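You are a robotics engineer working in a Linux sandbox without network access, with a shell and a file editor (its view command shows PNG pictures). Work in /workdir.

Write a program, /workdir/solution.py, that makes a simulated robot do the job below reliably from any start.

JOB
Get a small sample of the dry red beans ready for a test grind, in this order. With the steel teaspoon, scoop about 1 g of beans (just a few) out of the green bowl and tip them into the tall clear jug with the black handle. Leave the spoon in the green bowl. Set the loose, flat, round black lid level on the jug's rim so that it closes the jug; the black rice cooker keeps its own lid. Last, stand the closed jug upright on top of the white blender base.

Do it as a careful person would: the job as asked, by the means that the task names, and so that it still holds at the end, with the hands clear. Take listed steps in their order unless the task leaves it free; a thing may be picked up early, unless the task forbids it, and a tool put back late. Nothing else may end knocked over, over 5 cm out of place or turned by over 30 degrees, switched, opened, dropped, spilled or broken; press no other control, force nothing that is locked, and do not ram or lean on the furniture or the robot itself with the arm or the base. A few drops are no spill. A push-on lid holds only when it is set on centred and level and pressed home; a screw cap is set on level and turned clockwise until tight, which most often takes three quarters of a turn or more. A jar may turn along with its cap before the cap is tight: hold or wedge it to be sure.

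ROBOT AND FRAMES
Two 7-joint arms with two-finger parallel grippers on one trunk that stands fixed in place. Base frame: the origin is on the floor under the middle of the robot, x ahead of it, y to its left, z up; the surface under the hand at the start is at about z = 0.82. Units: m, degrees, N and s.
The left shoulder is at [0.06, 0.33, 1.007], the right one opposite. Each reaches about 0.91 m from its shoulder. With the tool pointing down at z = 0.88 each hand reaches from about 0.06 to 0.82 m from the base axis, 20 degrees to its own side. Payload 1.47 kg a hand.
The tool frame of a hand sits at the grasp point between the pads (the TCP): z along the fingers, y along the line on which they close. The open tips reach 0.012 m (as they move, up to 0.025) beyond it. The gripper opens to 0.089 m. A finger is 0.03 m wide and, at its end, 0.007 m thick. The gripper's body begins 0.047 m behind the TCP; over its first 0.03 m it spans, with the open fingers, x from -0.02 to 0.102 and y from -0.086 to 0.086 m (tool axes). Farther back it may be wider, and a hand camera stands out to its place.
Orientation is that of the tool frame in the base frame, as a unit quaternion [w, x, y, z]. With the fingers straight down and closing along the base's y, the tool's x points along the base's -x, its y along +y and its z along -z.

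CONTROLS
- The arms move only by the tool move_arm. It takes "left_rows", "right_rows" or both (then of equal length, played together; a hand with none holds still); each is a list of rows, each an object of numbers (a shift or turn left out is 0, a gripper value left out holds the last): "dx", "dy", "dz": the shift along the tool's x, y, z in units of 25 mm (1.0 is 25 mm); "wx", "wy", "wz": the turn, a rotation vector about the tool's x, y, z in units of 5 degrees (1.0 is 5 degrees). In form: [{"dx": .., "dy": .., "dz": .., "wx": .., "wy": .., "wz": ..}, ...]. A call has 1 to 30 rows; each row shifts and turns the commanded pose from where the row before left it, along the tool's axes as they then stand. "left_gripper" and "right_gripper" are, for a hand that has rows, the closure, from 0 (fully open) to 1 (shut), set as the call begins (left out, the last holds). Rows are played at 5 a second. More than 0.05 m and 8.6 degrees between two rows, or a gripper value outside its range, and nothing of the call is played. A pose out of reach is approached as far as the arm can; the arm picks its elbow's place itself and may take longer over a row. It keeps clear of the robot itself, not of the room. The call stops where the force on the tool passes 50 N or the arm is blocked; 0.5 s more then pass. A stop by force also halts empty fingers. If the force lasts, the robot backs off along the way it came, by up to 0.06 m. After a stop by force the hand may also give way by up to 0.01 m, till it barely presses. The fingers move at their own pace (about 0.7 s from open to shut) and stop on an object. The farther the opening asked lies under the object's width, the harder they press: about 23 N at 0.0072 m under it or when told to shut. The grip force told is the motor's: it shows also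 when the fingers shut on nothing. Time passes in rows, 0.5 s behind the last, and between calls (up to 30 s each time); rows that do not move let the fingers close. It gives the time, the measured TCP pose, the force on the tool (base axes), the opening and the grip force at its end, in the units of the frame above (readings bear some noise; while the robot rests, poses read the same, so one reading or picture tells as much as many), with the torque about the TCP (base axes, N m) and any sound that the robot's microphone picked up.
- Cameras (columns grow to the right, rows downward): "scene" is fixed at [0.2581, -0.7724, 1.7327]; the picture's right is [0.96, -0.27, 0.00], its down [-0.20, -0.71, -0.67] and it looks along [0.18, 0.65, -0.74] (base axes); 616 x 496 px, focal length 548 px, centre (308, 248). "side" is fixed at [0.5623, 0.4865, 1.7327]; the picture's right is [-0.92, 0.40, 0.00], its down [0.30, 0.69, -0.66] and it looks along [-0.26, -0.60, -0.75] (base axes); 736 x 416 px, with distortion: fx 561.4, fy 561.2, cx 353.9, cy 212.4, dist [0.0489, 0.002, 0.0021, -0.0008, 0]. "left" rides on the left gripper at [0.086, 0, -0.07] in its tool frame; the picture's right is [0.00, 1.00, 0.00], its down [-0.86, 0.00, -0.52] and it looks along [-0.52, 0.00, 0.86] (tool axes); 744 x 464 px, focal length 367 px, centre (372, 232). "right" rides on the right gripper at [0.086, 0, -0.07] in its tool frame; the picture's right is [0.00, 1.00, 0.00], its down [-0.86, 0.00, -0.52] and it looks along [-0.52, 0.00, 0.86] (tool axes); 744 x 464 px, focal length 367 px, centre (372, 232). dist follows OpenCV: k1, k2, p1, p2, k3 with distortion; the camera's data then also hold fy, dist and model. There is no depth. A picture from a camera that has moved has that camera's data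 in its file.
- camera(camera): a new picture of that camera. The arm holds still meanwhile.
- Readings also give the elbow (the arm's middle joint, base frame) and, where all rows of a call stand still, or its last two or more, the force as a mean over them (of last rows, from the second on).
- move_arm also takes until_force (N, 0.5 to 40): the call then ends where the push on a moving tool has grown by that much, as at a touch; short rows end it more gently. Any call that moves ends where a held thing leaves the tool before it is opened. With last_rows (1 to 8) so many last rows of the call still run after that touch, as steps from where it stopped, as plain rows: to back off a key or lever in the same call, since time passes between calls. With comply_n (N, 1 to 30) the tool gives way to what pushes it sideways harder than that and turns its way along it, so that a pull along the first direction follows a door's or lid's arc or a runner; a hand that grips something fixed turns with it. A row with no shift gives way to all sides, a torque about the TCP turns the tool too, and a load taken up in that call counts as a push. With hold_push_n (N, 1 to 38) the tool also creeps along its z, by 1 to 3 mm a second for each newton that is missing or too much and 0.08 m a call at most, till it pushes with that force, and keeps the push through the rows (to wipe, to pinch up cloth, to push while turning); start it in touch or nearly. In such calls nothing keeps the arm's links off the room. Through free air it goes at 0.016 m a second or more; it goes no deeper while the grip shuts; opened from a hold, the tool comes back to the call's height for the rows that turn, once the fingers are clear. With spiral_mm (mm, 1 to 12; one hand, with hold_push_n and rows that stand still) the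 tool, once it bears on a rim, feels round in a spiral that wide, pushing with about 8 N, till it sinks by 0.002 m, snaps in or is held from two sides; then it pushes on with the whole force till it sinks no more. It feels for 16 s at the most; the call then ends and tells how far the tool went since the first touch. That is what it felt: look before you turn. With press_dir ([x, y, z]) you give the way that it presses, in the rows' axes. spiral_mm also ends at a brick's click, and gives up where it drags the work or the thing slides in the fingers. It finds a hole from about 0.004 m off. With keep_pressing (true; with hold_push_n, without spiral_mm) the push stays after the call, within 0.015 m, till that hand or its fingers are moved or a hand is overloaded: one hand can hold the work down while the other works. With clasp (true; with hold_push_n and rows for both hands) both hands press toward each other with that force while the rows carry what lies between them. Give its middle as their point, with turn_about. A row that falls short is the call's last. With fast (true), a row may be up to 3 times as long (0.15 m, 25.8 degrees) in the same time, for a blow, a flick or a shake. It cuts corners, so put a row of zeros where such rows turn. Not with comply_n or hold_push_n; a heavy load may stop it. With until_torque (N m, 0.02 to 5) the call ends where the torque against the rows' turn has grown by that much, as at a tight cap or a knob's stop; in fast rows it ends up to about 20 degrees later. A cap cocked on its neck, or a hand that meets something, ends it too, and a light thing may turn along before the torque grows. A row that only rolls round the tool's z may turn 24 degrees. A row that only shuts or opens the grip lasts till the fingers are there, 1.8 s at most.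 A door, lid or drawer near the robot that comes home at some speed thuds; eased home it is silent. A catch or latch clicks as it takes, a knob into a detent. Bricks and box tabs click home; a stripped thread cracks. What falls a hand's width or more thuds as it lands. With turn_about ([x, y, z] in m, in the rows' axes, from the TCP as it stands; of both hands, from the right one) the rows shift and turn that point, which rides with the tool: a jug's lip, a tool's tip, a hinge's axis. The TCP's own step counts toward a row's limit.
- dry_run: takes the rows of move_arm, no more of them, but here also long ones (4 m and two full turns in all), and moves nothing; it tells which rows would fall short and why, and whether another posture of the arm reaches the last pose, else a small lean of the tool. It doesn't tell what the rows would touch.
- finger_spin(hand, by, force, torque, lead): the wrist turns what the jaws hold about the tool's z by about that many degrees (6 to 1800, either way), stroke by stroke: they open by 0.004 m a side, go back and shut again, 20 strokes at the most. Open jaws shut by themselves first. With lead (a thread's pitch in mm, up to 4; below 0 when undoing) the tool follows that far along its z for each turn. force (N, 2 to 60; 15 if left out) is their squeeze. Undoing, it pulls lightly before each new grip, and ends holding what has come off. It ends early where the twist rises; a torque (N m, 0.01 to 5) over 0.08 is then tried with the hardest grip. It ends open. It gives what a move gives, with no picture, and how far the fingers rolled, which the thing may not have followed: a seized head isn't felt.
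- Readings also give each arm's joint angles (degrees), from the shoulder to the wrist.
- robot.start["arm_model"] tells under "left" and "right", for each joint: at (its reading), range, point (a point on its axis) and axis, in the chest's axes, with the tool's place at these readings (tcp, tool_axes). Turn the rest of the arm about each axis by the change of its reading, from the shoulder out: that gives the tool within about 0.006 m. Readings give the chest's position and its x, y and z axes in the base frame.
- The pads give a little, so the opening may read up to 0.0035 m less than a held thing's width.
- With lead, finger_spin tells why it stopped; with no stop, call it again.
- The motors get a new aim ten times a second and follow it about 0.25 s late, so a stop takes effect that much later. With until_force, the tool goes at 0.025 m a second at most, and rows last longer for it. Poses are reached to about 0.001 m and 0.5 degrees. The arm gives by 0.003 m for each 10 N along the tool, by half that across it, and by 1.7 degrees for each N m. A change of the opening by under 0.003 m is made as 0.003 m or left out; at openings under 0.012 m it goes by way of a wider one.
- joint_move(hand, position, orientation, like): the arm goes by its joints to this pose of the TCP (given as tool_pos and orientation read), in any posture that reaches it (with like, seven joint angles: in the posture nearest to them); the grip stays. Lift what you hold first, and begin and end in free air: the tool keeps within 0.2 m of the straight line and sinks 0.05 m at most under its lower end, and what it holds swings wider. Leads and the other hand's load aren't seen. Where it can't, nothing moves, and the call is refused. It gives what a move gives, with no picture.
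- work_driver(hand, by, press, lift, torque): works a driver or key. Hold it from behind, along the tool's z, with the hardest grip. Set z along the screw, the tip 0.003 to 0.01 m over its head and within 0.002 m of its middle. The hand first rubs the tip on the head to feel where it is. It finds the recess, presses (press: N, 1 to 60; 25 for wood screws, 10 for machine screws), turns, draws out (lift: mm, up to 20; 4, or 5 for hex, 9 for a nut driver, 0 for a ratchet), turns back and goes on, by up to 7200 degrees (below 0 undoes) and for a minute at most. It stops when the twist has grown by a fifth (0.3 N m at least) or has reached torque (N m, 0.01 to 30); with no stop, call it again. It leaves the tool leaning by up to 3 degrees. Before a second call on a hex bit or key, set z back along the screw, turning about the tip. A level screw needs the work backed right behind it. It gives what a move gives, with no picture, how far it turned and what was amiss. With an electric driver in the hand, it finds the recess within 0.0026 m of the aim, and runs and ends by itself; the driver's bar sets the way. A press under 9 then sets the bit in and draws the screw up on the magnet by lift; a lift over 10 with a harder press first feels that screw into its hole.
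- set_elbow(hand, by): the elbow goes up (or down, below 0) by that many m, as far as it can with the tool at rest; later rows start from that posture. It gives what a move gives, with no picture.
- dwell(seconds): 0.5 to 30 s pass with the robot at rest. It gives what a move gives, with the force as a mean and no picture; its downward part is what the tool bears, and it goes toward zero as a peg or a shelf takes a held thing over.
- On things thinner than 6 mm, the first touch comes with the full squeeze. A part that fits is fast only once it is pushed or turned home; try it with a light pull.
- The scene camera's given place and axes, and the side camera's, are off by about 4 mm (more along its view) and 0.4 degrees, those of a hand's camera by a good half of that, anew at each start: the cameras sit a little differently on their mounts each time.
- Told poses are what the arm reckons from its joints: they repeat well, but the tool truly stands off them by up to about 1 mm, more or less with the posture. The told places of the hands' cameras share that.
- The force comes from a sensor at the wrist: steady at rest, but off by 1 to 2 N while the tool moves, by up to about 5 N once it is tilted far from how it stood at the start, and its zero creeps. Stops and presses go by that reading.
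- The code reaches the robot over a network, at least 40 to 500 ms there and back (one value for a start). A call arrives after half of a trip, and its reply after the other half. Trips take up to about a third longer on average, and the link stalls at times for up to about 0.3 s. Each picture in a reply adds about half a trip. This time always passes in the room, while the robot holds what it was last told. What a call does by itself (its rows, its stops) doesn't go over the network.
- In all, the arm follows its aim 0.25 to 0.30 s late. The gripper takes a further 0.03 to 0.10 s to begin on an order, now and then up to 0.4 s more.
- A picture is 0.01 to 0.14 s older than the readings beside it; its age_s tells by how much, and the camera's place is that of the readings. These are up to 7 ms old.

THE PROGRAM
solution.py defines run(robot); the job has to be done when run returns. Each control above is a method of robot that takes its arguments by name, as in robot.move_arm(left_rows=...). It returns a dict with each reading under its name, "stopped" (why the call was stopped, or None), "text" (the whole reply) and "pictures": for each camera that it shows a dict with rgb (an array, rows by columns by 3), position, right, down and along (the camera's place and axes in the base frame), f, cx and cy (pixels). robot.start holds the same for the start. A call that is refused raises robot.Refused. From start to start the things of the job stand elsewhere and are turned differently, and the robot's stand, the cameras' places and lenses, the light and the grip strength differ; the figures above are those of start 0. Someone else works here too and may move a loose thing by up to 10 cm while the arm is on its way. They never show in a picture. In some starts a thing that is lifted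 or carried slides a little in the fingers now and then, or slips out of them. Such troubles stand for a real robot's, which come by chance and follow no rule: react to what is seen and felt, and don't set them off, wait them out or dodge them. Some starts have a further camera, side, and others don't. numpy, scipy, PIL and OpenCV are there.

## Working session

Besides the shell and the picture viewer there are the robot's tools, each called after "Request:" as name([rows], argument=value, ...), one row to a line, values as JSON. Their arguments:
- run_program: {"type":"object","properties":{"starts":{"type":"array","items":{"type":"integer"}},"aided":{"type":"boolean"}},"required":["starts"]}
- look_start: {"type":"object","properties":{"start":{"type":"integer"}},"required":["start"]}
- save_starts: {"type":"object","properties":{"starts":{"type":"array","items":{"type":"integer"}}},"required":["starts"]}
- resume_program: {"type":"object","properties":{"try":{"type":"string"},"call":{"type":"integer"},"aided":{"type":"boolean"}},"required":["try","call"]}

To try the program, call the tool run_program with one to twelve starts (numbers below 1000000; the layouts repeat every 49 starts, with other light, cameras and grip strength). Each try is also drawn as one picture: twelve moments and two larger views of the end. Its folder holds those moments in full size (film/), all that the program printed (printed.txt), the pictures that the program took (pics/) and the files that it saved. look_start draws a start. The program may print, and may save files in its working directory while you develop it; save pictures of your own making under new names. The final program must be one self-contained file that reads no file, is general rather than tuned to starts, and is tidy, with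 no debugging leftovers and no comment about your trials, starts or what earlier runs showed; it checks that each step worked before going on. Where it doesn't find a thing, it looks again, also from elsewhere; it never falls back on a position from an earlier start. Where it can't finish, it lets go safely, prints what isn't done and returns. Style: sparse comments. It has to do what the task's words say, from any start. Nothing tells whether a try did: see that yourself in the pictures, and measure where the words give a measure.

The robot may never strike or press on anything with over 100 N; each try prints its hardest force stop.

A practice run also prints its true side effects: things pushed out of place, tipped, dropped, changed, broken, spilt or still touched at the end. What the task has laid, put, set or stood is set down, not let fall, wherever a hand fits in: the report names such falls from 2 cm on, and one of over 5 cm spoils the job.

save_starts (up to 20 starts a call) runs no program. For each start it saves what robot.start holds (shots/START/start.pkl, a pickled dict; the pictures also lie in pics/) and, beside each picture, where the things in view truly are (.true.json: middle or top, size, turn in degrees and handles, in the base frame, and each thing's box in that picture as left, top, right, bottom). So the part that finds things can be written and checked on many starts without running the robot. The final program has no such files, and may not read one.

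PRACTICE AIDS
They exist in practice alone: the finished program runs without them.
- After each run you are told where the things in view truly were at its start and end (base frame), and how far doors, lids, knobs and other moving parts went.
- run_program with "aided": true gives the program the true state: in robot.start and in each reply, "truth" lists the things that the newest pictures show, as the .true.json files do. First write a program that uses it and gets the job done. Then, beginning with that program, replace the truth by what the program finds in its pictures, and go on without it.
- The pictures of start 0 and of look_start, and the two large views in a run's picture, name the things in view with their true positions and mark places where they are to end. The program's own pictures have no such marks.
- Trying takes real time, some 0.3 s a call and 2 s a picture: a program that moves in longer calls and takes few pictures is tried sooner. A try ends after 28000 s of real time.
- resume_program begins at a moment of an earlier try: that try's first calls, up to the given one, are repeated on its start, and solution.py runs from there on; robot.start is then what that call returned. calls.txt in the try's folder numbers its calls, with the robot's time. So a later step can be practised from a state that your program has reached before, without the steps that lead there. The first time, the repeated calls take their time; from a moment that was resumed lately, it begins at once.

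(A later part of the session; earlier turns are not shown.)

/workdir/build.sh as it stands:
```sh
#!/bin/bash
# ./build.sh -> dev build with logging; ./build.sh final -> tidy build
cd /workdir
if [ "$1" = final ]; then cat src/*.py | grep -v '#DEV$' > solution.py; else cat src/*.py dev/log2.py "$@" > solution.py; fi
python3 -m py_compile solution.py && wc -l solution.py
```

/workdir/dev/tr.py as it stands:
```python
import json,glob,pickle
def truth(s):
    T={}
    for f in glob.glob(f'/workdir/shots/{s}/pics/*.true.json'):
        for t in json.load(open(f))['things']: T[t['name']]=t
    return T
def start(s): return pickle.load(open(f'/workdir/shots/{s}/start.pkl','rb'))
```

```bash
cd /workdir && cat src/g_job.py
```

```text
# ---------------------------------------------------------------- ways of the hand and of what it holds

STROKE = [(-0.012, 0.02), (0.0, 0.0065), (0.02, 0.0065), (0.033, 0.0075), (0.04, 0.015), (0.044, 0.024), (0.046, 0.035), (0.046, 0.05), (0.045, 0.085)]
TIPPINGS = [(yaw, *angles) for yaw in range(-180, 180, 30) for angles in ((35, 85), (35, -85), (72, 0))]


def spoon_descent(spoon, lean, slant, along=0.002, around=0):
    """The way down to just over the grip on the handle; the camera is on the side of the spoon's bowl unless turned around."""
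    p, r = spoon
    yaw = bearing(r[:, 0]) + around
    tool = pointing(yaw, lean)
    grip = p + along * r[:, 0] + 0.015 * np.sin(np.radians(lean)) * UP - 0.025 * tool[:, 2]
    back = -np.tan(np.radians(slant)) * heading(yaw)
    return [(grip + h * UP + min(h - 0.005, 0.065) * back, tool) for h in (SAFE_HEIGHT - grip[2], 0.15, 0.07, 0.005)]


def spoon_at(centre, yaw, ahead, height, pitch=None):
    """The spoon with its tip ahead of a centre; without a pitch, as flat as the bowl's rim lets it."""
    if pitch is None:
        run, rise = ahead + 0.066, BOWL_H - height
        pitch = max(0.0, np.degrees(np.arctan2(rise, run) + np.arcsin(0.009 / np.hypot(rise, run))))
    r = attitude(yaw, pitch)
    return at(centre, height) + ahead * heading(yaw) - r @ SPOON_TIP, r


def into_bowl(bowl, yaw):
    return [spoon_at(bowl, yaw, -0.012, height, 46) for height in (0.22, 0.15, 0.08)]


def scoop(bowl, yaw):
    return [spoon_at(bowl, yaw, *point) for point in STROKE] + [spoon_at(bowl, yaw, 0.04, 0.115, -22), spoon_at(bowl, yaw, 0.04, 0.115, -8)]


def spoon_over(centre, height, *angles):
    r = attitude(*angles)
    return at(centre, height) - r @ SPOON_HOLLOW, r


def tipping(centre, rim, yaw, pitch, roll):
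    """From level over a vessel to tipped out in its mouth, and back."""
    low = rim + 0.025 * abs(np.sin(np.radians(roll)))
    level = spoon_over(centre, rim + 0.05, yaw, -8, 0)
    return [level, spoon_over(centre, rim + 0.025, yaw, 0.3 * pitch, 0.3 * roll), spoon_over(centre, low + 0.005, yaw, pitch, roll), level]


def laying(bowl, yaw):
    return [spoon_at(bowl, yaw, -0.008, 0.02, 46), spoon_at(bowl, yaw, 0.005, 0.008, 45), spoon_at(bowl, yaw, 0.03, 0.008, 33)]


def lid_descent(lid, yaw, lean):
    tool = pointing(yaw, lean)
    tilt = np.sin(np.radians(lean))
    grip = lid[0] + (0.0275 + 0.015 * abs(tilt)) * UP + 0.015 * tilt * heading(yaw) - 0.0205 * tool[:, 2]
    return [(grip + h * UP, tool) for h in (SAFE_HEIGHT - grip[2], 0.13, 0.05, 0.0)]


def jug_descent(jug, side, swing, dip):
    p, r = jug
    tool = pointing(bearing(r[:, 0]) + side * (90 + swing), 90 - dip)
    grip = p + HANDLE_R * r[:, 0] + 0.133 * UP - 0.004 * tool[:, 2], tool
    far = backed(grip, 0.1)
    return [raised(far, max(SAFE_HEIGHT + 0.02 - far[0][2], 0.02)), far, backed(grip, 0.055), grip]


def carrying(start, goal, height, turned):
    """A level thing lifted from one place and brought over another, its foot at that height."""
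    return [start, (at(start[0], height), start[1]), (at(goal, height), turn(UP, turned) @ start[1])]


def gripping(in_hand, poses):
    """The tool's poses that put a held thing in these poses."""
    return [compose(pose, inverse(in_hand)) for pose in poses]


# ---------------------------------------------------------------- the job

class Job(Rig):

    def __init__(self, robot):
        super().__init__(robot)
        self.beans = self.strokes = 0
        self.yaws = []

    def where(self, name):
        return self.counter.poses[name]

    def survey(self):
        pictures = {hand: [self.picture(hand, self.robot.start["pictures"][hand])] for hand in HANDS}
        self.counter.measure_wall([pictures[hand][0] for hand in HANDS])
        for hand in HANDS:
            self.park(hand)
        for hand in HANDS:
            pictures[hand].append(self.picture(hand))
            offsets, found = zip(*map(camera_offset, pictures[hand]))
            self.offsets[hand] = np.average(offsets, 0, np.array(found) ** 4 + 1e-9) * (max(found) > 0.5)
            SAY('   offsets', hand, np.round(1000 * np.array(offsets), 1).tolist(), np.round(found, 2))  #DEV
            for picture in pictures[hand]:
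                picture.eye = picture.eye + picture.tool[1] @ self.offsets[hand]
        pictures = pictures["left"] + pictures["right"]
        for name in ("bowl", "jug", "lid", "base", "cooker", *MUGS, "spoon"):
            self.counter.discover(name, pictures)
        self.counter.missing |= {"bowl", "jug", "lid", "base", "spoon"} - self.counter.poses.keys()
        SAY('   wall', self.counter.wall)  #DEV
        for picture in pictures[1::2]:
            self.counter.update(picture)
        self.find_missing()

    def find_missing(self):
        """Look from one place after another until all is found again."""
        views = [(hand, None) for hand in HANDS] + [("left", (0.3, 0.12)), ("right", (0.3, -0.25)), ("left", (0.22, -0.05)), ("right", (0.42, -0.1)), ("left", (0.42, 0.25))]
        for hand, place in views:
            if not self.counter.missing:
                return
            if place and self.held:
                hand = other(self.holder)
            if place:
                try:
                    if not self.held:
                        self.park(other(hand))
                    self.travel(hand, [(self.planner(hand), [(np.array([*place, 1.22]), pointing(180, 12))])])
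                except Trouble:
                    continue
            picture = self.picture(hand)
            self.counter.update(picture)
            for name in sorted(self.counter.missing):
                self.counter.discover(name, [picture])
        if self.counter.missing:
            raise Trouble("cannot find the " + " and the ".join(sorted(self.counter.missing)))

    def rate(self, hand, legs):
        return best_posture(legs, self.joints(hand))[1]

    def rate_from_here(self, hand, legs):
        room = min(planner.hand_clearance(poses) for planner, poses in legs) / 0.015
        return room if room <= 0 else min(room, follow_legs(legs, self.joints(hand)[None])[0])

    def held_pose(self):
        return compose(self.pose(self.holder), self.in_hand)

    def check_way(self, hand, name, was, poses, touch):
        """Look, and make sure that the thing aimed at is still about where it was and that the way is clear."""
        picture = self.look(hand)
        now = self.where(name)
        if self.counter.missing:
            raise Trouble(f"the {min(self.counter.missing)} is not where it was")
        if np.linalg.norm(now[0] - was[0]) > 0.02 or angle_between(now[1], was[1]) > 10:
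            raise Trouble(f"the {name} has moved")
        if self.planner(hand, touch).hand_clearance(poses()) < -0.003:
            raise Trouble("something stands in the way")
        return picture

    def close_in(self, hand, name, way, touch):
        was = self.where(name)
        for stage in range(1, len(way())):
            self.check_way(hand, name, was, lambda: [self.pose(hand)] + way()[stage:], touch)
            self.creep(hand, way()[stage])

    def take_hold(self, hand, name, tool):
        self.holder, self.held, self.in_hand = hand, name, compose(inverse(tool), self.counter.forget(name))

    def let_go(self, opening):
        hand, name, pose = self.holder, self.held, self.held_pose()
        self.holder = self.held = None
        self.grip(hand, opening)
        return name, pose

    def bring(self, poses, **options):
        self.go(self.holder, *gripping(self.in_hand, poses), **options)

    # ------------------------------------------------------------ beans

    def spoon_leg(self, hand, in_hand, touch, poses):
        return [(self.planner(hand, touch, 0.007, ("spoon", in_hand), True), gripping(in_hand, poses))]

    def stroke_leg(self, hand, in_hand, yaw):
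        bowl = self.where("bowl")[0]
        return self.spoon_leg(hand, in_hand, ("bowl", "table"), into_bowl(bowl, yaw) + scoop(bowl, yaw))

    def delivery_legs(self, hand, in_hand, start, tip):
        way = tipping(self.where("jug")[0], JUG_H, *tip)
        lifted = raised(start, max(way[0][0][2] - start[0][2], 0.001))
        return self.spoon_leg(hand, in_hand, (), [start, lifted, way[0]]) + self.spoon_leg(hand, in_hand, ("jug",), way)

    def plan_stroke(self, hand, in_hand):
        """The legs of a stroke, if may be through beans that the last ones left alone, from which the jug can be reached."""
        bowl, jug = self.where("bowl")[0], self.where("jug")[0]
        now = bearing((self.pose(hand)[1] @ in_hand[1])[:, 0]) if self.yaws else 0.0
        worn = lambda yaw: sum(0.3 * 0.6 ** k for k, old in enumerate(self.yaws[::-1]) if abs(wrap(yaw - old)) < 25)
        stroke = functools.cache(lambda yaw: self.rate(hand, self.stroke_leg(hand, in_hand, yaw)))
        tipped = functools.cache(lambda tip: self.rate(hand, self.spoon_leg(hand, in_hand, ("jug",), tipping(jug, JUG_H, *tip))))
        legs = lambda yaw, tip: self.stroke_leg(hand, in_hand, yaw) + self.delivery_legs(hand, in_hand, scoop(bowl, yaw)[-1], tip)
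        options = [(worn(yaw) + abs(wrap(yaw - now)) / 600 + abs(wrap(tip[0] - yaw)) / 700, (yaw, tip))
                   for yaw in range(-180, 180, 30) for tip in TIPPINGS if abs(wrap(tip[0] - yaw)) <= 120]
        rate = lambda yaw, tip: -1 if stroke(yaw) <= 0 or tipped(tip) < 0.2 else self.rate(hand, legs(yaw, tip))
        yaw, tip = best_of(options, rate, "scoop and tip the beans")
        return yaw, legs(yaw, tip)

    def pinch_legs(self, hand, spoon, *how):
        down = spoon_descent(spoon, *how)
        load = "spoon", compose(inverse(down[-1]), raised(spoon, 0.005))
        return [(self.planner(hand, ("table", "spoon"), 0.02, load, True), down)]

    def plan_pinch(self, spoon, least):
        """The hand, and its lean and slant, for a grip that is fit for scooping."""
        scoops = {}

        def rate(hand, lean, slant):
            score = self.rate(hand, self.pinch_legs(hand, spoon, lean, slant))
            if score > least and hand not in scoops:
                try:
                    scoops[hand] = self.plan_stroke(hand, compose(inverse(spoon_descent(spoon, 25, 0)[-1]), raised(spoon, 0.005)))
                except Trouble:
                    scoops[hand] = None
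            return score if scoops.get(hand) else -1

        usual = "left" if self.where("bowl")[0][1] > -0.2 else "right"
        options = [(abs(lean - 25) / 60 + abs(slant - 15) / 300 + 0.05 * (hand != usual), (hand, lean, slant))
                   for hand in HANDS for lean, slant in ((25, 15), (25, 0), (30, 30), (35, 35), (18, 0), (12, 0))]
        return best_of(options, rate, "take the spoon for scooping", least)

    def take_spoon(self):
        try:
            how = self.plan_pinch(self.where("spoon"), 0.4)
        except Trouble:
            self.shift_spoon()
            how = self.plan_pinch(self.where("spoon"), 0.0)
        self.pinch_spoon(*how)

    def shift_spoon(self):
        """Lay a hemmed-in spoon where it can be taken properly."""
        spoon = self.where("spoon")
        options = [(abs(lean - 15) / 200 + 0.05 * bool(around) - 2 * along, (hand, lean, slant, along, around)) for hand in HANDS
                   for lean, slant in ((15, 0), (0, 0), (25, 25), (35, 35)) for along in (0.002, -0.025) for around in (0, 180)]
        hand, lean, _, *grip = how = best_of(options, lambda hand, *how: self.rate(hand, self.pinch_legs(hand, spoon, *how)), "reach the spoon")
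        self.pinch_spoon(*how)
        posts = [p for posts in self.counter.posts().values() for p in posts]
        spots = [at((self.counter.wall - back, y), 0) for back in (0.57, 0.52, 0.45) for y in np.arange(-0.3, 0.35, 0.05)]
        options = [(0.3 * np.linalg.norm(p - spoon[0]) + max(0.12 - room, 0) * 3 + abs(wrap(yaw - bearing(spoon[1][:, 0]))) / 2000, (p, yaw))
                   for p in spots if (room := post_gap(p[None], np.zeros(1), posts)) > 0.05 for yaw in (-90, -45, 45, 90, 135)]

        def rate(p, yaw):
            pose = p, attitude(yaw)
            score = self.rate(hand, self.pinch_legs(hand, pose, lean, 0, *grip))
            return score if score < 0.3 else min(score, max(self.rate(h, self.pinch_legs(h, pose, 25, 15)) for h in HANDS))

        p, yaw = best_of(options, rate, "lay the spoon down")
        legs = self.pinch_legs(hand, (p, attitude(yaw)), lean, 0, *grip)
        way = legs[0][1]
        self.travel(hand, legs)
        for stage in (1, 2, 3):
            self.check_way(hand, "bowl", self.where("bowl"), lambda: way[stage - 1:], ("table",))
            self.creep(hand, way[stage])
        self.touch(hand, -0.012 * UP, 2)
        self.let_go(0.02)
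        self.counter.poses["spoon"], self.counter.doubt["spoon"] = (p, attitude(yaw)), 0.01
        self.go(hand, *way[-2::-1], step=0.025)
        self.look(hand)

    def pinch_spoon(self, hand, *how):
        way = lambda: spoon_descent(self.where("spoon"), *how)
        self.park(other(hand))
        self.grip(hand, 0.02)
        self.travel(hand, self.pinch_legs(hand, self.where("spoon"), *how))
        self.close_in(hand, "spoon", way, ("table", "spoon"))
        for _ in range(3):
            picture = self.picture(hand)
            offset, found = camera_offset(picture)
            SAY('   offset', np.round(1000 * offset, 2), round(found, 2))  #DEV
            if found > 0.6:
                self.offsets[hand] = self.offsets[hand] + offset
                picture.eye = picture.eye + picture.tool[1] @ offset
            pose, found, in_sight = self.counter.refit("spoon", self.where("spoon"), picture, (0.005, 0.002, 0.001, 0.0005))
            if not found:
                self.counter.missing.add("spoon")
                raise Trouble("the spoon is not between the fingers")
            self.counter.poses["spoon"] = pose
            shift, (p, r) = way()[-1][0] - picture.tool[0], self.pose(hand)
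            SAY('   centring', np.round(1000 * r.T @ shift, 2), round(found, 2), round(angle_between(picture.tool[1], way()[-1][1]), 2))  #DEV
            if abs(shift @ r[:, 1]) < 0.00025:
                break
            self.go(hand, (p + shift, way()[-1][1]))
        if not self.touch(hand, -0.012 * UP, 3):
            raise Trouble("the fingers did not meet the counter")
        self.picture(hand)  #DEV
        width = self.grip(hand, 0)
        picture = self.picture(hand)
        self.take_hold(hand, "spoon", picture.tool)
        self.see_spoon(picture)
        self.go(hand, raised(self.pose(hand), 0.012), step=0.004)
        self.go(hand, *spoon_descent(pose, *how)[-2::-1], step=0.025)
        self.see_spoon(self.picture(hand))

    def see_spoon(self, picture):
        """Measure how the spoon sits in the fingers."""
        pose, found, in_sight = fit(EDGES["spoon"], compose(picture.tool, self.in_hand), picture,
                                    (0.004, 0.001, 0.001, 0.2, 0.1, 0.03), (0.006, 0.003, 0.0015, 0.0008, 0.0005))
        HELD(self, pose, found, in_sight)  #DEV
        if found > 0.5:
            self.in_hand = compose(inverse(picture.tool), pose)

    def take_stroke(self):
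        hand, was = self.holder, self.where("bowl")
        yaw, legs = self.plan_stroke(hand, self.in_hand)
        way = lambda: self.stroke_leg(hand, self.in_hand, yaw)[0][1]
        self.travel(hand, legs)
        for stage in (1, 2):
            self.check_way(hand, "bowl", was, lambda: way()[stage - 1:], ("bowl", "table"))
            self.creep(hand, way()[stage])
        self.see_spoon(self.check_way(hand, "bowl", was, lambda: way()[2:], ("bowl", "table")))
        self.strokes += 1
        self.yaws.append(yaw)
        self.go(hand, way()[3], step=0.02)
        self.go(hand, *way()[4:-2], step=0.005, degrees=2.5)
        MARK(self, 'raw')  #DEV
        self.picture(hand)  #DEV
        self.go(hand, *way()[-2:], step=0.01, degrees=3)
        MARK(self, 'count')  #DEV
        self.picture(hand)

    def tip_back(self):
        hand, now, bowl = self.holder, self.held_pose(), self.where("bowl")[0]
        way = lambda height, tip: tipping(bowl, height, *tip)
        options = [(abs(wrap(tip[0] - bearing(now[1][:, 0]))) / 500 + 3 * (height - BOWL_H), (height, tip)) for tip in TIPPINGS for height in (BOWL_H, 0.1, 0.14)]
        rate = lambda *how: self.rate_from_here(hand, self.spoon_leg(hand, self.in_hand, ("bowl",), [now] + way(*how)))
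        poses = way(*best_of(options, rate, "tip the beans back"))
        self.bring(poses[:3], step=0.015, degrees=6)
        self.bring(poses[3:])
        self.withdraw(hand)

    def plan_delivery(self):
        hand, now = self.holder, self.held_pose()
        options = [(abs(wrap(tip[0] - bearing(now[1][:, 0]))) / 500, (tip,)) for tip in TIPPINGS]
        tip, = best_of(options, lambda tip: self.rate_from_here(hand, self.delivery_legs(hand, self.in_hand, now, tip)), "tip the beans into the jug")
        return tip, self.delivery_legs(hand, self.in_hand, now, tip)[0][1]

    def deliver(self):
        hand = self.holder
        self.look(hand)
        self.go(hand, self.plan_delivery()[1][1], step=0.015)
        self.look(hand)
        was = self.where("jug")
        tip, way = self.plan_delivery()
        self.go(hand, *way[1:], step=0.012, degrees=3)
        MARK(self, 'over')  #DEV
        self.check_way(hand, "jug", was, lambda: [self.pose(hand)], ())
        poses = tipping(self.where("jug")[0], JUG_H, *tip)
        self.bring(poses[:3], step=0.01, degrees=5)
        MARK(self, 'tipped')  #DEV
        self.picture(hand)
        self.bring(poses[3:])
        self.peer_into_jug(hand, tip[0])

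    def fetch_beans(self):
        while self.strokes < 5:
            if not self.held:
                self.take_spoon()
            self.take_stroke()
            if self.strokes in (1, 5):
                self.deliver()
            else:
                self.tip_back()

    def peer_into_jug(self, hand, yaw):
        """A picture from straight over the jug, with the spoon swung out of the line of sight."""
        def legs(more, roll):
            r = attitude(yaw + more, 0, roll) @ self.in_hand[1].T
            return [(self.planner(hand), [(at(self.where("jug")[0], 0.375) - r @ CAMERA_AT, r)])]

        options = [(abs(more) / 300, (more, roll)) for more in (0, -45, 45, -90, 90, 180) for roll in (-20, 20)]
        self.travel(hand, legs(*best_of(options, lambda *how: self.rate(hand, legs(*how)), "look into the jug")))
        MARK(self, 'injug')  #DEV
        return self.picture(hand)

    def leave_spoon(self):
        if not self.held:
            self.take_spoon()
        hand, was = self.holder, self.where("bowl")
        way = lambda yaw: gripping(self.in_hand, into_bowl(self.where("bowl")[0], yaw) + laying(self.where("bowl")[0], yaw))
        legs = lambda yaw: [(self.planner(hand, ("bowl", "table"), 0.025), way(yaw) + [raised(backed(way(yaw)[-1], 0.05), 0.1)])]
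        now = bearing(compose(self.pose(hand), self.in_hand)[1][:, 0])
        yaw, = best_of([(abs(wrap(yaw - now)) / 600, (yaw,)) for yaw in range(-180, 180, 30)], lambda yaw: self.rate(hand, legs(yaw)), "lay the spoon in the bowl")
        self.travel(hand, legs(yaw))
        self.close_in(hand, "bowl", lambda: way(yaw)[:3], ("bowl", "table"))
        self.see_spoon(self.check_way(hand, "bowl", was, lambda: way(yaw)[2:], ("bowl", "table")))
        self.go(hand, way(yaw)[3], step=0.02)
        self.go(hand, *way(yaw)[4:], step=0.005, degrees=2.5)
        _, pose = self.let_go(0.025)
        self.go(hand, backed(self.pose(hand), 0.05), step=0.015)
        self.counter.extra["spoon handle"] = [[*(pose[0] - 0.06 * pose[1][:, 0])[:2], 0.015, TABLE + 0.05, TABLE + 0.09]]
        self.picture(hand)
        self.withdraw(hand)

    # ------------------------------------------------------------ lid

    def lid_legs(self, hand, yaw, lean, turned):
        lid, jug = self.where("lid"), self.where("jug")[0]
        down = lid_descent(lid, yaw, lean)
        load = "lid", compose(inverse(down[-1]), lid)
        over = gripping(load[1], carrying(lid, jug, JUG_H + 0.03, turned))
        seat = raised(over[-1], LID_SEAT - JUG_H - 0.03)
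        return [(self.planner(hand, ("lid",), 0.075, ahead=True), down),
                (self.planner(hand, ("lid", "table"), 0.052, load, True), over),
                (self.planner(hand, ("lid", "jug"), 0.075, load, True), [over[-1], seat, backed(seat, 0.04)])]

    def close_jug(self):
        options = [(0.15 * (hand == "left") + abs(lean) / 150 + abs(turned) / 400 + abs(wrap(yaw - 180)) / 1000, (hand, yaw, lean, turned))
                   for hand in HANDS for yaw in range(0, 360, 45) for lean in (0, -15, 15) for turned in (0, -45, 45)]
        hand, yaw, lean, turned = best_of(options, lambda hand, *how: self.rate(hand, self.lid_legs(hand, *how)), "put the lid on the jug")
        self.park(other(hand))
        self.grip(hand, 0.075)
        self.travel(hand, self.lid_legs(hand, yaw, lean, turned))
        self.close_in(hand, "lid", lambda: lid_descent(self.where("lid"), yaw, lean), ("lid",))
        width = self.grip(hand, 0)
        lid = self.where("lid")
        self.take_hold(hand, "lid", self.pose(hand))
        self.see_lid(self.picture(hand))
        self.bring([raised(lid, 0.02)], step=0.005)
        self.bring(carrying(lid, self.where("jug")[0], JUG_H + 0.03, turned)[1:2], step=0.025)
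        self.look(hand)
        over = carrying(lid, self.where("jug")[0], JUG_H + 0.03, turned)[-1]
        self.bring([over], step=0.025)
        self.see_lid(self.look(hand))
        over = carrying(lid, self.where("jug")[0], JUG_H + 0.008, turned)[-1]
        self.bring([over], step=0.01)
        f0, t0 = self.feel(hand)
        self.touch(hand, -0.03 * UP, 3)
        f1, t1 = self.feel(hand)
        SAY('   seat', compose(self.pose(hand), self.in_hand)[0] - [0, 0, TABLE + LID_SEAT], f1 - f0, t1 - t0)  #DEV
        self.picture(hand)
        self.let_go(0.075)
        self.go(hand, backed(self.pose(hand), 0.04), step=0.015)
        self.counter.poses["closed jug"], self.counter.doubt["closed jug"] = self.counter.forget("jug"), 0.01
        self.look(hand)

    def see_lid(self, picture):
        pose, found, in_sight = fit(EDGES["lid"], compose(picture.tool, self.in_hand), picture,
                                    (0.004, 0.004, 0.002, 0.03, 0.03, 0), (0.008, 0.004, 0.002, 0.001))
        HELD(self, pose, found, in_sight)  #DEV
        if found > 0.5:
            self.in_hand = compose(inverse(picture.tool), pose)

    # ------------------------------------------------------------ jug

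    def jug_legs(self, hand, side, swing, dip, turned):
        jug, base = self.where("closed jug"), self.where("base")[0]
        down = jug_descent(jug, side, swing, dip)
        load = "closed jug", compose(inverse(down[-1]), jug)
        over = gripping(load[1], carrying(jug, base, BASE_H + 0.025, turned))
        seat = raised(over[-1], -0.025)
        legs = [(self.planner(hand, ("closed jug",), 0.03, ahead=True), down)]
        self.counter.forget("closed jug")
        legs += [(self.planner(hand, ("table",), 0.018, load, True), over), (self.planner(hand, ("base",), 0.03, load, True), [over[-1], seat]),
                 (self.planner(hand, (), 0.03, ahead=True), [seat, backed(seat, 0.08)])]
        self.counter.poses["closed jug"] = jug
        return legs

    def mount_jug(self):
        options = [(abs(dip - 43) / 70 + abs(swing - 20) / 80 + abs(turned) / 600, (hand, side, swing, dip, turned))
                   for hand in HANDS for side in (-1, 1) for swing, dip in ((20, 43), (28, 43), (22, 35), (22, 52)) for turned in (0, -35, 35, -70, 70, -110, 110)]
        hand, *how, turned = best_of(options, lambda hand, *how: self.rate(hand, self.jug_legs(hand, *how)), "put the jug on the base")
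        self.park(other(hand))
        self.grip(hand, 0.03)
        self.travel(hand, self.jug_legs(hand, *how, turned))
        self.close_in(hand, "closed jug", lambda: jug_descent(self.where("closed jug"), *how), ("closed jug",))
        f0, t0 = self.feel(hand)
        width = self.grip(hand, 0)
        jug = self.where("closed jug")
        self.take_hold(hand, "closed jug", self.pose(hand))
        self.see_jug(self.picture(hand))
        self.go(hand, raised(self.pose(hand), 0.025), step=0.004)
        f1, t1 = self.feel(hand)
        SAY('   lifted', f1 - f0, t1 - t0)  #DEV
        self.see_jug(self.picture(hand))
        self.bring(carrying(jug, self.where("base")[0], BASE_H + 0.025, turned)[1:2], step=0.015, degrees=3)
        self.see_jug(self.look(hand))
        self.bring(carrying(jug, self.where("base")[0], BASE_H + 0.025, turned)[2:], step=0.015, degrees=3)
        self.see_jug(self.look(hand))
        self.bring(carrying(jug, self.where("base")[0], BASE_H + 0.01, turned)[2:], step=0.005, degrees=2)
        self.see_jug(self.picture(hand))
        f0, t0 = self.feel(hand)
        self.touch(hand, -0.025 * UP, 7)
        f1, t1 = self.feel(hand)
        SAY('   stood', compose(self.pose(hand), self.in_hand)[0] - [0, 0, TABLE + BASE_H], f1 - f0, t1 - t0)  #DEV
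        self.picture(hand)
        _, pose = self.let_go(0.03)
        self.creep(hand, backed(self.pose(hand), 0.08))
        self.counter.poses["closed jug"] = at(pose[0], BASE_H), attitude(bearing(pose[1][:, 0]))
        self.look(hand)

    def see_jug(self, picture):
        pose, found, in_sight = fit(EDGES["closed jug"], compose(picture.tool, self.in_hand), picture,
                                    (0.01, 0.01, 0.005, 0.08, 0.08, 0.1), (0.015, 0.008, 0.004, 0.002, 0.001))
        HELD(self, pose, found, in_sight)  #DEV
        if found > 0.4:
            self.in_hand = compose(inverse(picture.tool), pose)

    def recover(self):
        for hand in HANDS:
            if hand == self.holder and self.opening(hand) < 0.002:
                name, pose = self.let_go(0.02)
                self.counter.poses[name], self.counter.doubt[name] = (at(pose[0], 0), attitude(bearing(pose[1][:, 0]))), 0.1
                self.counter.missing.add(name)
            self.withdraw(hand)
        self.find_missing()


def run(robot):
    job = Job(robot)
    for step in (job.survey, job.fetch_beans, job.leave_spoon, job.close_jug, job.mount_jug):
        for attempt in range(4):
            try:
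                SAY('STEP', step.__name__, attempt)  #DEV
                if attempt:
                    job.recover()
                step()
                break
            except Trouble as trouble:
                SAY('TROUBLE', trouble)  #DEV
                print(step.__name__, str(trouble)[:110])
        else:
            return
```

```bash
cd /workdir && cat dev/log2.py dev/lib.py dev/offline.py dev/fake.py dev/mont.py; ls runs tmp
```

```text
import pickle as _pickle
_T, _P, _M = {}, [], []
import time as _time
_N = [0]
_F = open('log.txt', 'a', buffering=1)
def SAY(*a):
    print(*a, file=_F)
def LOG(rig, control, a, r):
    _N[0] += 1
    _T.update(TRUTH(r))
    if control == 'camera':
        SAY(f'  [{_N[0]}] camera {a["camera"]}')
        _P.append((_N[0], a['camera'], rig.opening(a['camera']), rig.offsets[a['camera']], rig.held, rig.holder, rig.in_hand, dict(rig.counter.poses), TRUTH(r), _M.pop() if _M else None))
        _pickle.dump(_P, open('pics.pkl', 'wb')); return
    if control == 'dry_run': return
    h = a.get('hand') or ('left' if 'left_rows' in a else 'right' if 'right_rows' in a else getattr(rig, '_h', 'left'))
    rig._h = h
    p, R = rig.pose(h)
    x = {k: v for k, v in a.items() if not k.endswith('rows') and k not in ('hand', 'position', 'orientation', 'like')}
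    extra = f' like_err={np.abs(np.degrees(rig.joints(h)) - a["like"]).max():.0f}' if 'like' in a else ''
    snd = [l for l in r['text'].split('\n') if 'sound' in l or 'heard' in l]
    SAY(f'  [{_N[0]}] {r["time"]:.1f} {control[:5]} {h[0]} n={len(a.get(h + "_rows", []))} {x or ""} p={p.round(4).tolist()} z={R[:, 2].round(2).tolist()} w={rig.opening(h)}/{r[h + "_grasp_force"]} F={r.get(h + "_mean force", r[h + "_contact_force"])} T={r[h + "_ft_torque"]} q={np.degrees(rig.joints(h)).round().astype(int).tolist()}{extra} {snd or ""} {(r["stopped"] or "")[:110]}')
def TRUTH(r):
    t = r.get('truth') or []
    out = {}
    for x in t:
        k = x['name']
        while k in out: k += '+'
        out[k] = x
    return out
_NAMES = {'bowl': 'plastic bowl', 'lid': 'blender lid', 'base': 'blender', 'spoon': 'teaspoon', 'jug': 'blender jug', 'closed jug': 'blender jug'}
def MARK(rig, what): _M.append(what)
def NOTE(name, old, pose, found, in_sight, doubt):
    t = _T.get(_NAMES.get(name)); err = ''
    if t:
        c = np.array(t['centre'][:2]) - (0.025 * heading(t['yaw'])[:2] if 'jug' in name else 0)
        err = f' err={(1000 * (pose[0][:2] - c)).round(1).tolist()}' + (f",{wrap(bearing(pose[1][:, 0]) - t['yaw']):.1f}" if name in ('spoon', 'jug', 'closed jug') else '')
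    d = 1000 * np.linalg.norm(pose[0] - old[0]) if old else -1
    SAY(f'   note {name} {pose[0][:2].round(4).tolist()} {bearing(pose[1][:, 0]):.0f} f={found:.2f} s={in_sight:.2f} doubt={1000 * doubt:.1f} moved={d:.1f}{err}')
def HELD(rig, pose, found, in_sight):
    was = compose(rig.pose(rig.holder), rig.in_hand); d = compose(inverse(was), pose); t = _T.get(_NAMES[rig.held], {})
    e = Rotation.from_matrix(pose[1]).as_euler('ZYX', degrees=True).round(1).tolist()
    SAY(f'   held {rig.held} f={found:.2f} s={in_sight:.2f} shift={(1000 * d[0]).round(1).tolist()} turn={Rotation.from_matrix(d[1]).as_rotvec(degrees=True).round(1).tolist()} at={pose[0].round(4).tolist()} ypr={e} true={t.get("centre")} {t.get("yaw")} tilt={t.get("tilt")} z={t.get("foot_top_z")}')
import sys, os, glob, json, pickle, time, warnings
os.chdir('/workdir')
for _f in sorted(glob.glob('/workdir/src/*.py')): exec(compile(open(_f).read(), _f, 'exec'))
sys.path.insert(0, '/workdir/dev')
from tr import truth, start
np.set_printoptions(precision=4, suppress=True, linewidth=170)
def hcat(ims):
    h = max(i.shape[0] for i in ims); return np.hstack([np.pad(i, ((0, h - i.shape[0]), (0, 3), (0, 0))) for i in ims])
def vcat(ims):
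    w = max(i.shape[1] for i in ims); return np.vstack([np.pad(i, ((0, 3), (0, w - i.shape[1]), (0, 0))) for i in ims])
def grid(ims, cols): return vcat([hcat(ims[i:i + cols]) for i in range(0, len(ims), cols)])
def loadpic(path):
    path = path[:-4] if path.endswith('.png') else path
    d = json.load(open(path + '.json')); d['rgb'] = cv2.imread(path + '.png')[:, :, ::-1].copy(); return d
NAMES = {'bowl': 'plastic bowl', 'lid': 'blender lid', 'base': 'blender', 'spoon': 'teaspoon', 'jug': 'blender jug'}
def true_pose(T, name):
    t = T[NAMES[name]]; c = np.array(t['centre'][:2])
    if name == 'jug': c = c - 0.025 * heading(t['yaw'])[:2]
    return at(c, 0), attitude(t['yaw'])
def overlay(pic, rgb, edges, pose, size=400, reach=0.002, gamma=0.7, label=None):
    p, r = pose; G = edges(r.T @ (pic.eye - p))
    uv = np.concatenate([pic.pixels(p + P @ r.T) for _, P, _ in G]); uv = uv[(uv[:, 0] > -50) & (uv[:, 0] < 800) & (uv[:, 1] > -50) & (uv[:, 1] < 520)]
    if not len(uv): return np.zeros((size, size, 3), np.uint8)
    c = (uv.max(0) + uv.min(0)) / 2; h = np.ptp(uv, axis=0).max() / 2 * 1.1 + 4; S = size / 2 / h
    M = np.array([[S, 0, size / 2 - S * c[0]], [0, S, size / 2 - S * c[1]]])
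    im = cv2.warpAffine((255 * (rgb[:, :, ::-1] / 255.) ** gamma).astype(np.uint8), M, (size, size), flags=cv2.INTER_CUBIC)
    for k, P, N in G:
        W = p + P @ r.T; m, cl = pic.edges(k, W, N @ r.T, reach)
        for u, c_ in zip(pic.pixels(W) @ M[:, :2].T + M[:, 2], cl):
            cv2.circle(im, tuple(np.round(u).astype(int).tolist()), 1, (255, 128, 0) if np.isnan(c_) else (0, 255, 255) if c_ > 0.3 else (255, 0, 255), -1)
    if label: cv2.putText(im, label, (3, 13), 0, 0.42, (255, 255, 255), 1)
    return im
def true_things(s):
    out = {}; mugs = []
    for f in sorted(glob.glob(f'/workdir/shots/{s}/pics/*.true.json')):
        for t in json.load(open(f))['things']:
            if t['name'] == 'plastic mug' and not any(m['centre'] == t['centre'] for m in mugs): mugs.append(t)
    T = truth(s)
    for n in NAMES:
        if NAMES[n] in T: out[n] = true_pose(T, n)
    if 'rice cooker lid' in T: out['cooker'] = at(T['rice cooker lid']['centre'], 0), attitude(0)
    return out, [(at(np.array(t['centre'][:2]) - 0.0195 * heading(t['yaw'])[:2], 0), attitude(t['yaw'])) for t in mugs]
def SAY(*a): pass
def NOTE(*a): pass
def HELD(*a): pass
def MARK(*a): pass
def LOG(*a): pass
exec(open('/workdir/dev/lib.py').read())
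exec(open('/workdir/dev/fake.py').read())
W=pickle.load(open('tmp/world.pkl','rb'))
class Stub:
    def __init__(s,tool): s.tool=tool; s.eye=tool[0]
def camera_offset(p): return np.zeros(3),0
Counter.refit=lambda self,name,pose,*a:(pose,1,1)
Counter.update=lambda self,p:None
said=[]
def SAY(*a):
    if a[0]=='   best': said.append(f'{a[1].split()[0][:4]}{str(a[2]).replace(" ","").replace("left","L").replace("right","R").replace(chr(39),"")}{a[3]}')
class J(Job):
    def picture(s,hand,data=None): return Stub(s.pose(hand))
    def survey(s):
        s.counter.wall=W[s.n][0]; s.counter.poses=dict(W[s.n][1]); s.counter.doubt={k:0.001 for k in s.counter.poses}
        if s.jitter is not None: s.jitter(s)
        for h in HANDS: s.park(h)
    def see_spoon(s,p): pass
    see_lid=see_jug=see_spoon
    def touch(s,hand,shift,force,step=0):
        s.go(hand,(s.pose(hand)[0]+0.42*shift,s.pose(hand)[1])); return True
    def feel(s,hand): return np.zeros(3),np.zeros(3)
def one(n,jitter=None):
    f=Fake(n); f.st['stopped']=None; j=J(f); j.n=n; j.jitter=jitter; j.strokes=3; said.clear(); t0=time.time(); res='ok'
    for step in (j.survey,j.fetch_beans,j.leave_spoon,j.close_jug,j.mount_jug):
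        try: step()
        except Trouble as t:
            res=f'FAIL {step.__name__}: {t}'; break
    import re
    sc=lambda w:float(re.search(r'[-0-9.]+$',w).group())
    print(n,res,f'cpu{time.time()-t0:.0f}',*[w.replace('array([','').replace(',0.82])','') for w in said if sc(w)<0.35 or w[:4]=='reac' or os.environ.get('ALL')],flush=True)
if __name__=='__main__':
    for n in map(int,sys.argv[1:]): one(n)
import sys,time; sys.path.insert(0,'/workdir/dev')
from tr import *
class Fake:
    class Refused(Exception): pass
    def __init__(s,n):
        s.start=start(n); s.start['truth']=list(truth(n).values()); s.st=dict(s.start); s.st['text']=''
        s.ch={h:Chain(s.start['arm_model'][h],np.array(s.start['chest position'])) for h in HANDS}
        s.t=0
    def set(s,h,q):
        p,R,_,_=s.ch[h].forward(q[None]); x,y,z,w=Rotation.from_matrix(R[0]).as_quat()
        s.st=dict(s.st); s.st.update({h+'_tool_pos':p[0].tolist(),h+'_orientation':[w,x,y,z],h+'_joint angles':np.degrees(q).tolist(),'time':s.t}); return s.st
    def joint_move(s,hand,like,**k):
        s.t+=1+np.abs(np.array(like)-s.st[hand+'_joint angles']).max()/50
        return s.set(hand,np.radians(like))
    def move_arm(s,**k):
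        for h in HANDS:
            if h+'_gripper' in k: s.st[h+'_gripper_width']=0.089*(1-k[h+'_gripper'])
            if h+'_rows' in k:
                s.t+=0.8+0.2*len(k[h+'_rows'])
                q=np.radians(s.st[h+'_joint angles'])[None]; p,R,_,_=s.ch[h].forward(q); p=p[0];R=R[0]
                for r in k[h+'_rows']:
                    p=p+R@np.array([r.get(a,0) for a in('dx','dy','dz')])*.025; R=R@Rotation.from_rotvec(np.array([r.get(a,0) for a in('wx','wy','wz')])*5,degrees=True).as_matrix()
                    q,_=s.ch[h].solve(q,(p,R),5)
                s.set(h,q[0])
        return s.st
    def camera(s,camera): return {'pictures':{camera:s.start['pictures'].get(camera)}}
    def dwell(s,seconds): return {**s.st,'left_mean force':[0,0,0],'right_mean force':[0,0,0]}
import sys, cv2, numpy as np
def mont(files, out, cols=3, w=620, labels=None):
    ims=[]
    for i,f in enumerate(files):
        im=cv2.imread(f) if isinstance(f,str) else f
        if im is None: im=np.zeros((100,100,3),np.uint8)
        s=w/im.shape[1]; im=cv2.resize(im,(w,int(im.shape[0]*s)),interpolation=cv2.INTER_AREA if s<1 else cv2.INTER_CUBIC)
        t=labels[i] if labels else (f[-32:] if isinstance(f,str) else str(i))
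        cv2.putText(im,t,(4,14),0,0.45,(0,255,255),1)
        ims.append(im)
    h=max(i.shape[0] for i in ims); rows=(len(ims)+cols-1)//cols
    M=np.zeros((rows*h,cols*w,3),np.uint8)
    for i,im in enumerate(ims): M[i//cols*h:i//cols*h+im.shape[0],i%cols*w:i%cols*w+w]=im
    cv2.imwrite(out,M)
if __name__=='__main__':
    mont(sys.argv[4:],sys.argv[1],int(sys.argv[2]),int(sys.argv[3]))
runs:
004_start0
005_start0
006_start0
006_start49
007_start0
007_start1
007_start15
007_start22
007_start35
007_start38
007_start4
007_start49
007_start5
007_start50
007_start8
007_start9
008_start0
008_start24
008_start42
008_start49
008_start8
008_start9
009_start0
009_start49
010_start49
010_start8
011_start49
012_start15
012_start24
012_start49
012_start8
012_start9
013_start24
013_start28
013_start49
013_start8
013_start9
013_start98

tmp:
a.txt
b.txt
log.txt
m.png
m2.png
o.png
t1.py
t10.py
t11.py
t2.py
t3.py
t4.py
t5.py
t6.py
t7.py
t8.py
t9.py
world.pkl
```

View /workdir/start0/pics/000_scene.png

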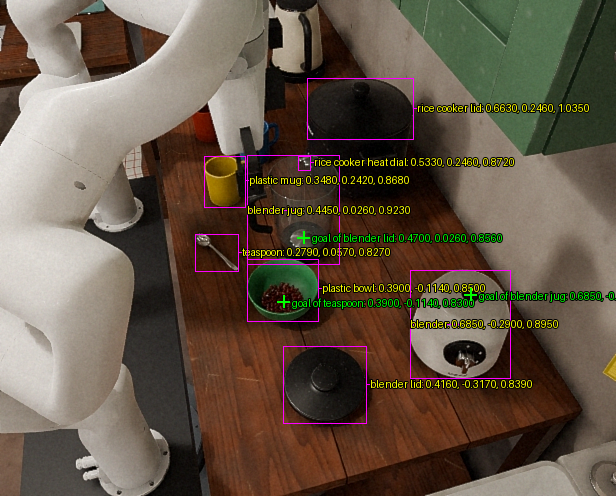

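```bash
cd /workdir && ./build.sh
```

```text
1447 solution.py
```

Request:
run_program(starts=[1,3,4,6], aided=true)

```text
start 1: the program ran to its end; ended at 477 s after 249 calls; force stops 0; side effects: none; picture: runs/014_start1/film.png
truly, at the start (base frame, m): teaspoon middle [0.411, 0.156, 0.827], turned -88.0 degrees; plastic bowl middle [0.434, -0.029, 0.85], turned 154.0 degrees; blender jug middle [0.561, 0.18, 0.923], turned 180.0 degrees; blender lid middle [0.351, -0.253, 0.839], turned -66.0 degrees; blender middle [0.703, -0.034, 0.895], turned -87.0 degrees; plastic mug middle [0.464, 0.396, 0.868], turned 20.0 degrees
truly, at the end (base frame, m): teaspoon middle [0.451, -0.003, 0.864], turned -120.0 degrees; plastic bowl middle [0.435, -0.029, 0.85], turned 154.0 degrees; blender jug middle [0.68, -0.026, 1.073], turned -174.0 degrees; blender lid middle [0.704, -0.023, 1.182], turned -61.0 degrees; blender middle [0.703, -0.034, 0.895], turned -87.0 degrees; blender drive middle [0.703, -0.034, 0.966], turned to -0.0 degrees (shut 0.0, open 180.0); blender speed dial middle [0.61, -0.038, 0.905], turned to 0.0 degrees (shut 0.0, open 120.0); rice cooker lid middle [0.779, 0.4, 1.035], turned -90.0 degrees
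truly, parts that move: blender speed dial turns from 0 (shut) to 120 (open) degrees: 0 at the start, 0 to 0 on the way, 0 at the end; blender drive turns from 0 (shut) to 180 (open) degrees: -0 at the start, -0 to -0 on the way, -0 at the end; rice cooker heat dial turns from 210 (shut) to 0 (open) degrees: 210 at the start, 210 to 210 on the way, 210 at the end

start 3: the program crashed; ended at 428 s after 209 calls; force stops 0; side effects: blender jug is still touched; picture: runs/014_start3/film.png
truly, at the start (base frame, m): teaspoon middle [0.246, 0.162, 0.827], turned -178.0 degrees; plastic bowl middle [0.39, 0.034, 0.85], turned 180.0 degrees; blender jug middle [0.445, 0.174, 0.923], turned 180.0 degrees; blender lid middle [0.26, -0.174, 0.839], turned -9.0 degrees; blender middle [0.583, -0.003, 0.895], turned 90.0 degrees; blender drive middle [0.583, -0.003, 0.966], turned to -0.0 degrees (shut 0.0, open 180.0); blender speed dial middle [0.676, -0.003, 0.905], turned to 0.0 degrees (shut 0.0, open 120.0)
truly, at the end (base frame, m): teaspoon middle [0.404, 0.008, 0.864], turned 119.0 degrees; plastic bowl middle [0.389, 0.035, 0.85], turned 180.0 degrees; blender jug middle [0.554, 0.016, 1.077], turned -180.0 degrees; blender lid middle [0.585, 0.009, 1.185], turned -13.0 degrees; blender middle [0.583, -0.003, 0.895], turned 90.0 degrees; blender drive middle [0.583, -0.003, 0.966], turned to 0.0 degrees (shut 0.0, open 180.0); blender speed dial middle [0.676, -0.003, 0.905], turned to 0.0 degrees (shut 0.0, open 120.0); rice cooker lid middle [0.663, 0.394, 1.035], turned -90.0 degrees
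truly, parts that move: blender drive turns from 0 (shut) to 180 (open) degrees: -0 at the start, -0 to -0 on the way, 0 at the end; blender speed dial turns from 0 (shut) to 120 (open) degrees: 0 at the start, 0 to 0 on the way, 0 at the end; rice cooker heat dial turns from 210 (shut) to 0 (open) degrees: 210 at the start, 210 to 210 on the way, 210 at the end
mount_jug the left hand did not get where it should (stopped in row 2 (left hand): the force on the tool changed by as m
Traceback (most recent call last):
  File "solution.py", line 1398, in run
    step()
    ~~~~^^
  File "solution.py", line 1343, in mount_jug
    hand, *how, turned = best_of(options, lambda hand, *how: self.rate(hand, self.jug_legs(hand, *how)), "put the jug on the base")
                         ~~~~~~~^^^^^^^^^^^^^^^^^^^^^^^^^^^^^^^^^^^^^^^^^^^^^^^^^^^^^^^^^^^^^^^^^^^^^^^^^^^^^^^^^^^^^^^^^^^^^^^^^^^
  File "solution.py", line 346, in best_of
    score = min(rate(*option), AMPLE)
                ~~~~^^^^^^^^^
  File "solution.py", line 1343, in <lambda>
    hand, *how, turned = best_of(options, lambda hand, *how: self.rate(hand, self.jug_legs(hand, *how)), "put the jug on the base")
                                                                             ~~~~~~~~~~~~~^^^^^^^^^^^^
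  File "solution.py", line 1328, in jug_legs
    jug, base = self.where("closed jug"), self.where("base")[0]
                ~~~~~~~~~~^^^^^^^^^^^^^^
  File "solution.py", line 968, in where
    return self.counter.poses[name]
           ~~~~~~~~~~~~~~~~~~^^^^^^
KeyError: 'closed jug'

start 4: the program ran to its end; ended at 51 s after 33 calls; force stops 0; side effects: teaspoon is still touched; picture: runs/014_start4/film.png
truly, at the start (base frame, m): teaspoon middle [0.225, 0.178, 0.827], turned -102.0 degrees; plastic bowl middle [0.32, -0.115, 0.85], turned -52.0 degrees; blender jug middle [0.412, 0.13, 0.923], turned 180.0 degrees; blender lid middle [0.386, -0.389, 0.839], turned -85.0 degrees; blender middle [0.718, -0.161, 0.895], turned 99.0 degrees
truly, at the end (base frame, m): teaspoon middle [0.232, 0.214, 1.068], turned -102.0 degrees; plastic bowl middle [0.32, -0.115, 0.85], turned -52.0 degrees; blender jug middle [0.412, 0.13, 0.923], turned 180.0 degrees; blender lid middle [0.386, -0.389, 0.839], turned -85.0 degrees; blender middle [0.718, -0.161, 0.895], turned 99.0 degrees; plastic mug middle [0.315, 0.346, 0.868], turned 20.0 degrees; rice cooker heat dial middle [0.5, 0.35, 0.872], turned to 210.0 degrees (shut 210.0, open 0.0); plastic mug middle [0.415, 0.476, 0.868], turned 20.0 degrees; rice cooker lid middle [0.63, 0.35, 1.035], turned -90.0 degrees; plastic mug middle [0.315, 0.606, 0.868], turned 20.0 degrees
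truly, parts that move: rice cooker heat dial turns from 210 (shut) to 0 (open) degrees: 210 at the start, 210 to 210 on the way, 210 at the end; left food cupboard door turns from 0 (shut) to 108 (open) degrees: 0 at the start, 0 to 0 on the way, 0 at the end
fetch_beans joint_move was refused (it found no way there; nothing moved)
fetch_beans joint_move was refused (it found no way there; nothing moved)
fetch_beans joint_move was refused (it found no way there; nothing moved)
fetch_beans joint_move was refused (it found no way there; nothing moved)

start 6: the program ran to its end; ended at 175 s after 66 calls; force stops 0; side effects: none; picture: runs/014_start6/film.png
truly, at the start (base frame, m): teaspoon middle [0.3, 0.005, 0.827], turned 0.0 degrees; plastic bowl middle [0.474, -0.17, 0.85], turned 74.0 degrees; blender jug middle [0.445, 0.005, 0.923], turned 180.0 degrees; blender lid middle [0.403, -0.386, 0.839], turned 158.0 degrees; blender middle [0.728, -0.039, 0.895], turned -83.0 degrees; rice cooker lid middle [0.663, 0.225, 1.035], turned -90.0 degrees; plastic mug middle [0.348, 0.221, 0.868], turned 20.0 degrees; rice cooker heat dial middle [0.533, 0.225, 0.872], turned to 210.0 degrees (shut 210.0, open 0.0); blender speed dial middle [0.636, -0.051, 0.905], turned to 0.0 degrees (shut 0.0, open 120.0); plastic mug middle [0.448, 0.351, 0.868], turned 20.0 degrees; blender drive middle [0.728, -0.039, 0.966], turned to -0.0 degrees (shut 0.0, open 180.0); rice cooker middle [0.663, 0.225, 0.915], turned -90.0 degrees
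truly, at the end (base frame, m): teaspoon middle [0.3, 0.005, 0.827], turned 0.0 degrees; plastic bowl middle [0.474, -0.17, 0.85], turned 74.0 degrees; blender jug middle [0.445, 0.005, 0.923], turned 180.0 degrees; blender lid middle [0.403, -0.386, 0.839], turned 158.0 degrees; blender middle [0.728, -0.039, 0.895], turned -83.0 degrees; rice cooker lid middle [0.663, 0.225, 1.035], turned -90.0 degrees; rice cooker heat dial middle [0.533, 0.225, 0.872], turned to 210.0 degrees (shut 210.0, open 0.0); plastic mug middle [0.348, 0.221, 0.868], turned 20.0 degrees; plastic mug middle [0.448, 0.351, 0.868], turned 20.0 degrees; rice cooker middle [0.663, 0.225, 0.915], turned -90.0 degrees; plastic mug middle [0.348, 0.481, 0.868], turned 20.0 degrees
truly, parts that move: rice cooker heat dial turns from 210 (shut) to 0 (open) degrees: 210 at the start, 210 to 210 on the way, 210 at the end; blender speed dial turns from 0 (shut) to 120 (open) degrees: 0 at the start, 0 to 0 on the way, 0 at the end; blender drive turns from 0 (shut) to 180 (open) degrees: -0 at the start, -0 to -0 on the way, -0 at the end
fetch_beans the base is not where it was
fetch_beans cannot find the base
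fetch_beans cannot find the base
fetch_beans cannot find the base
```

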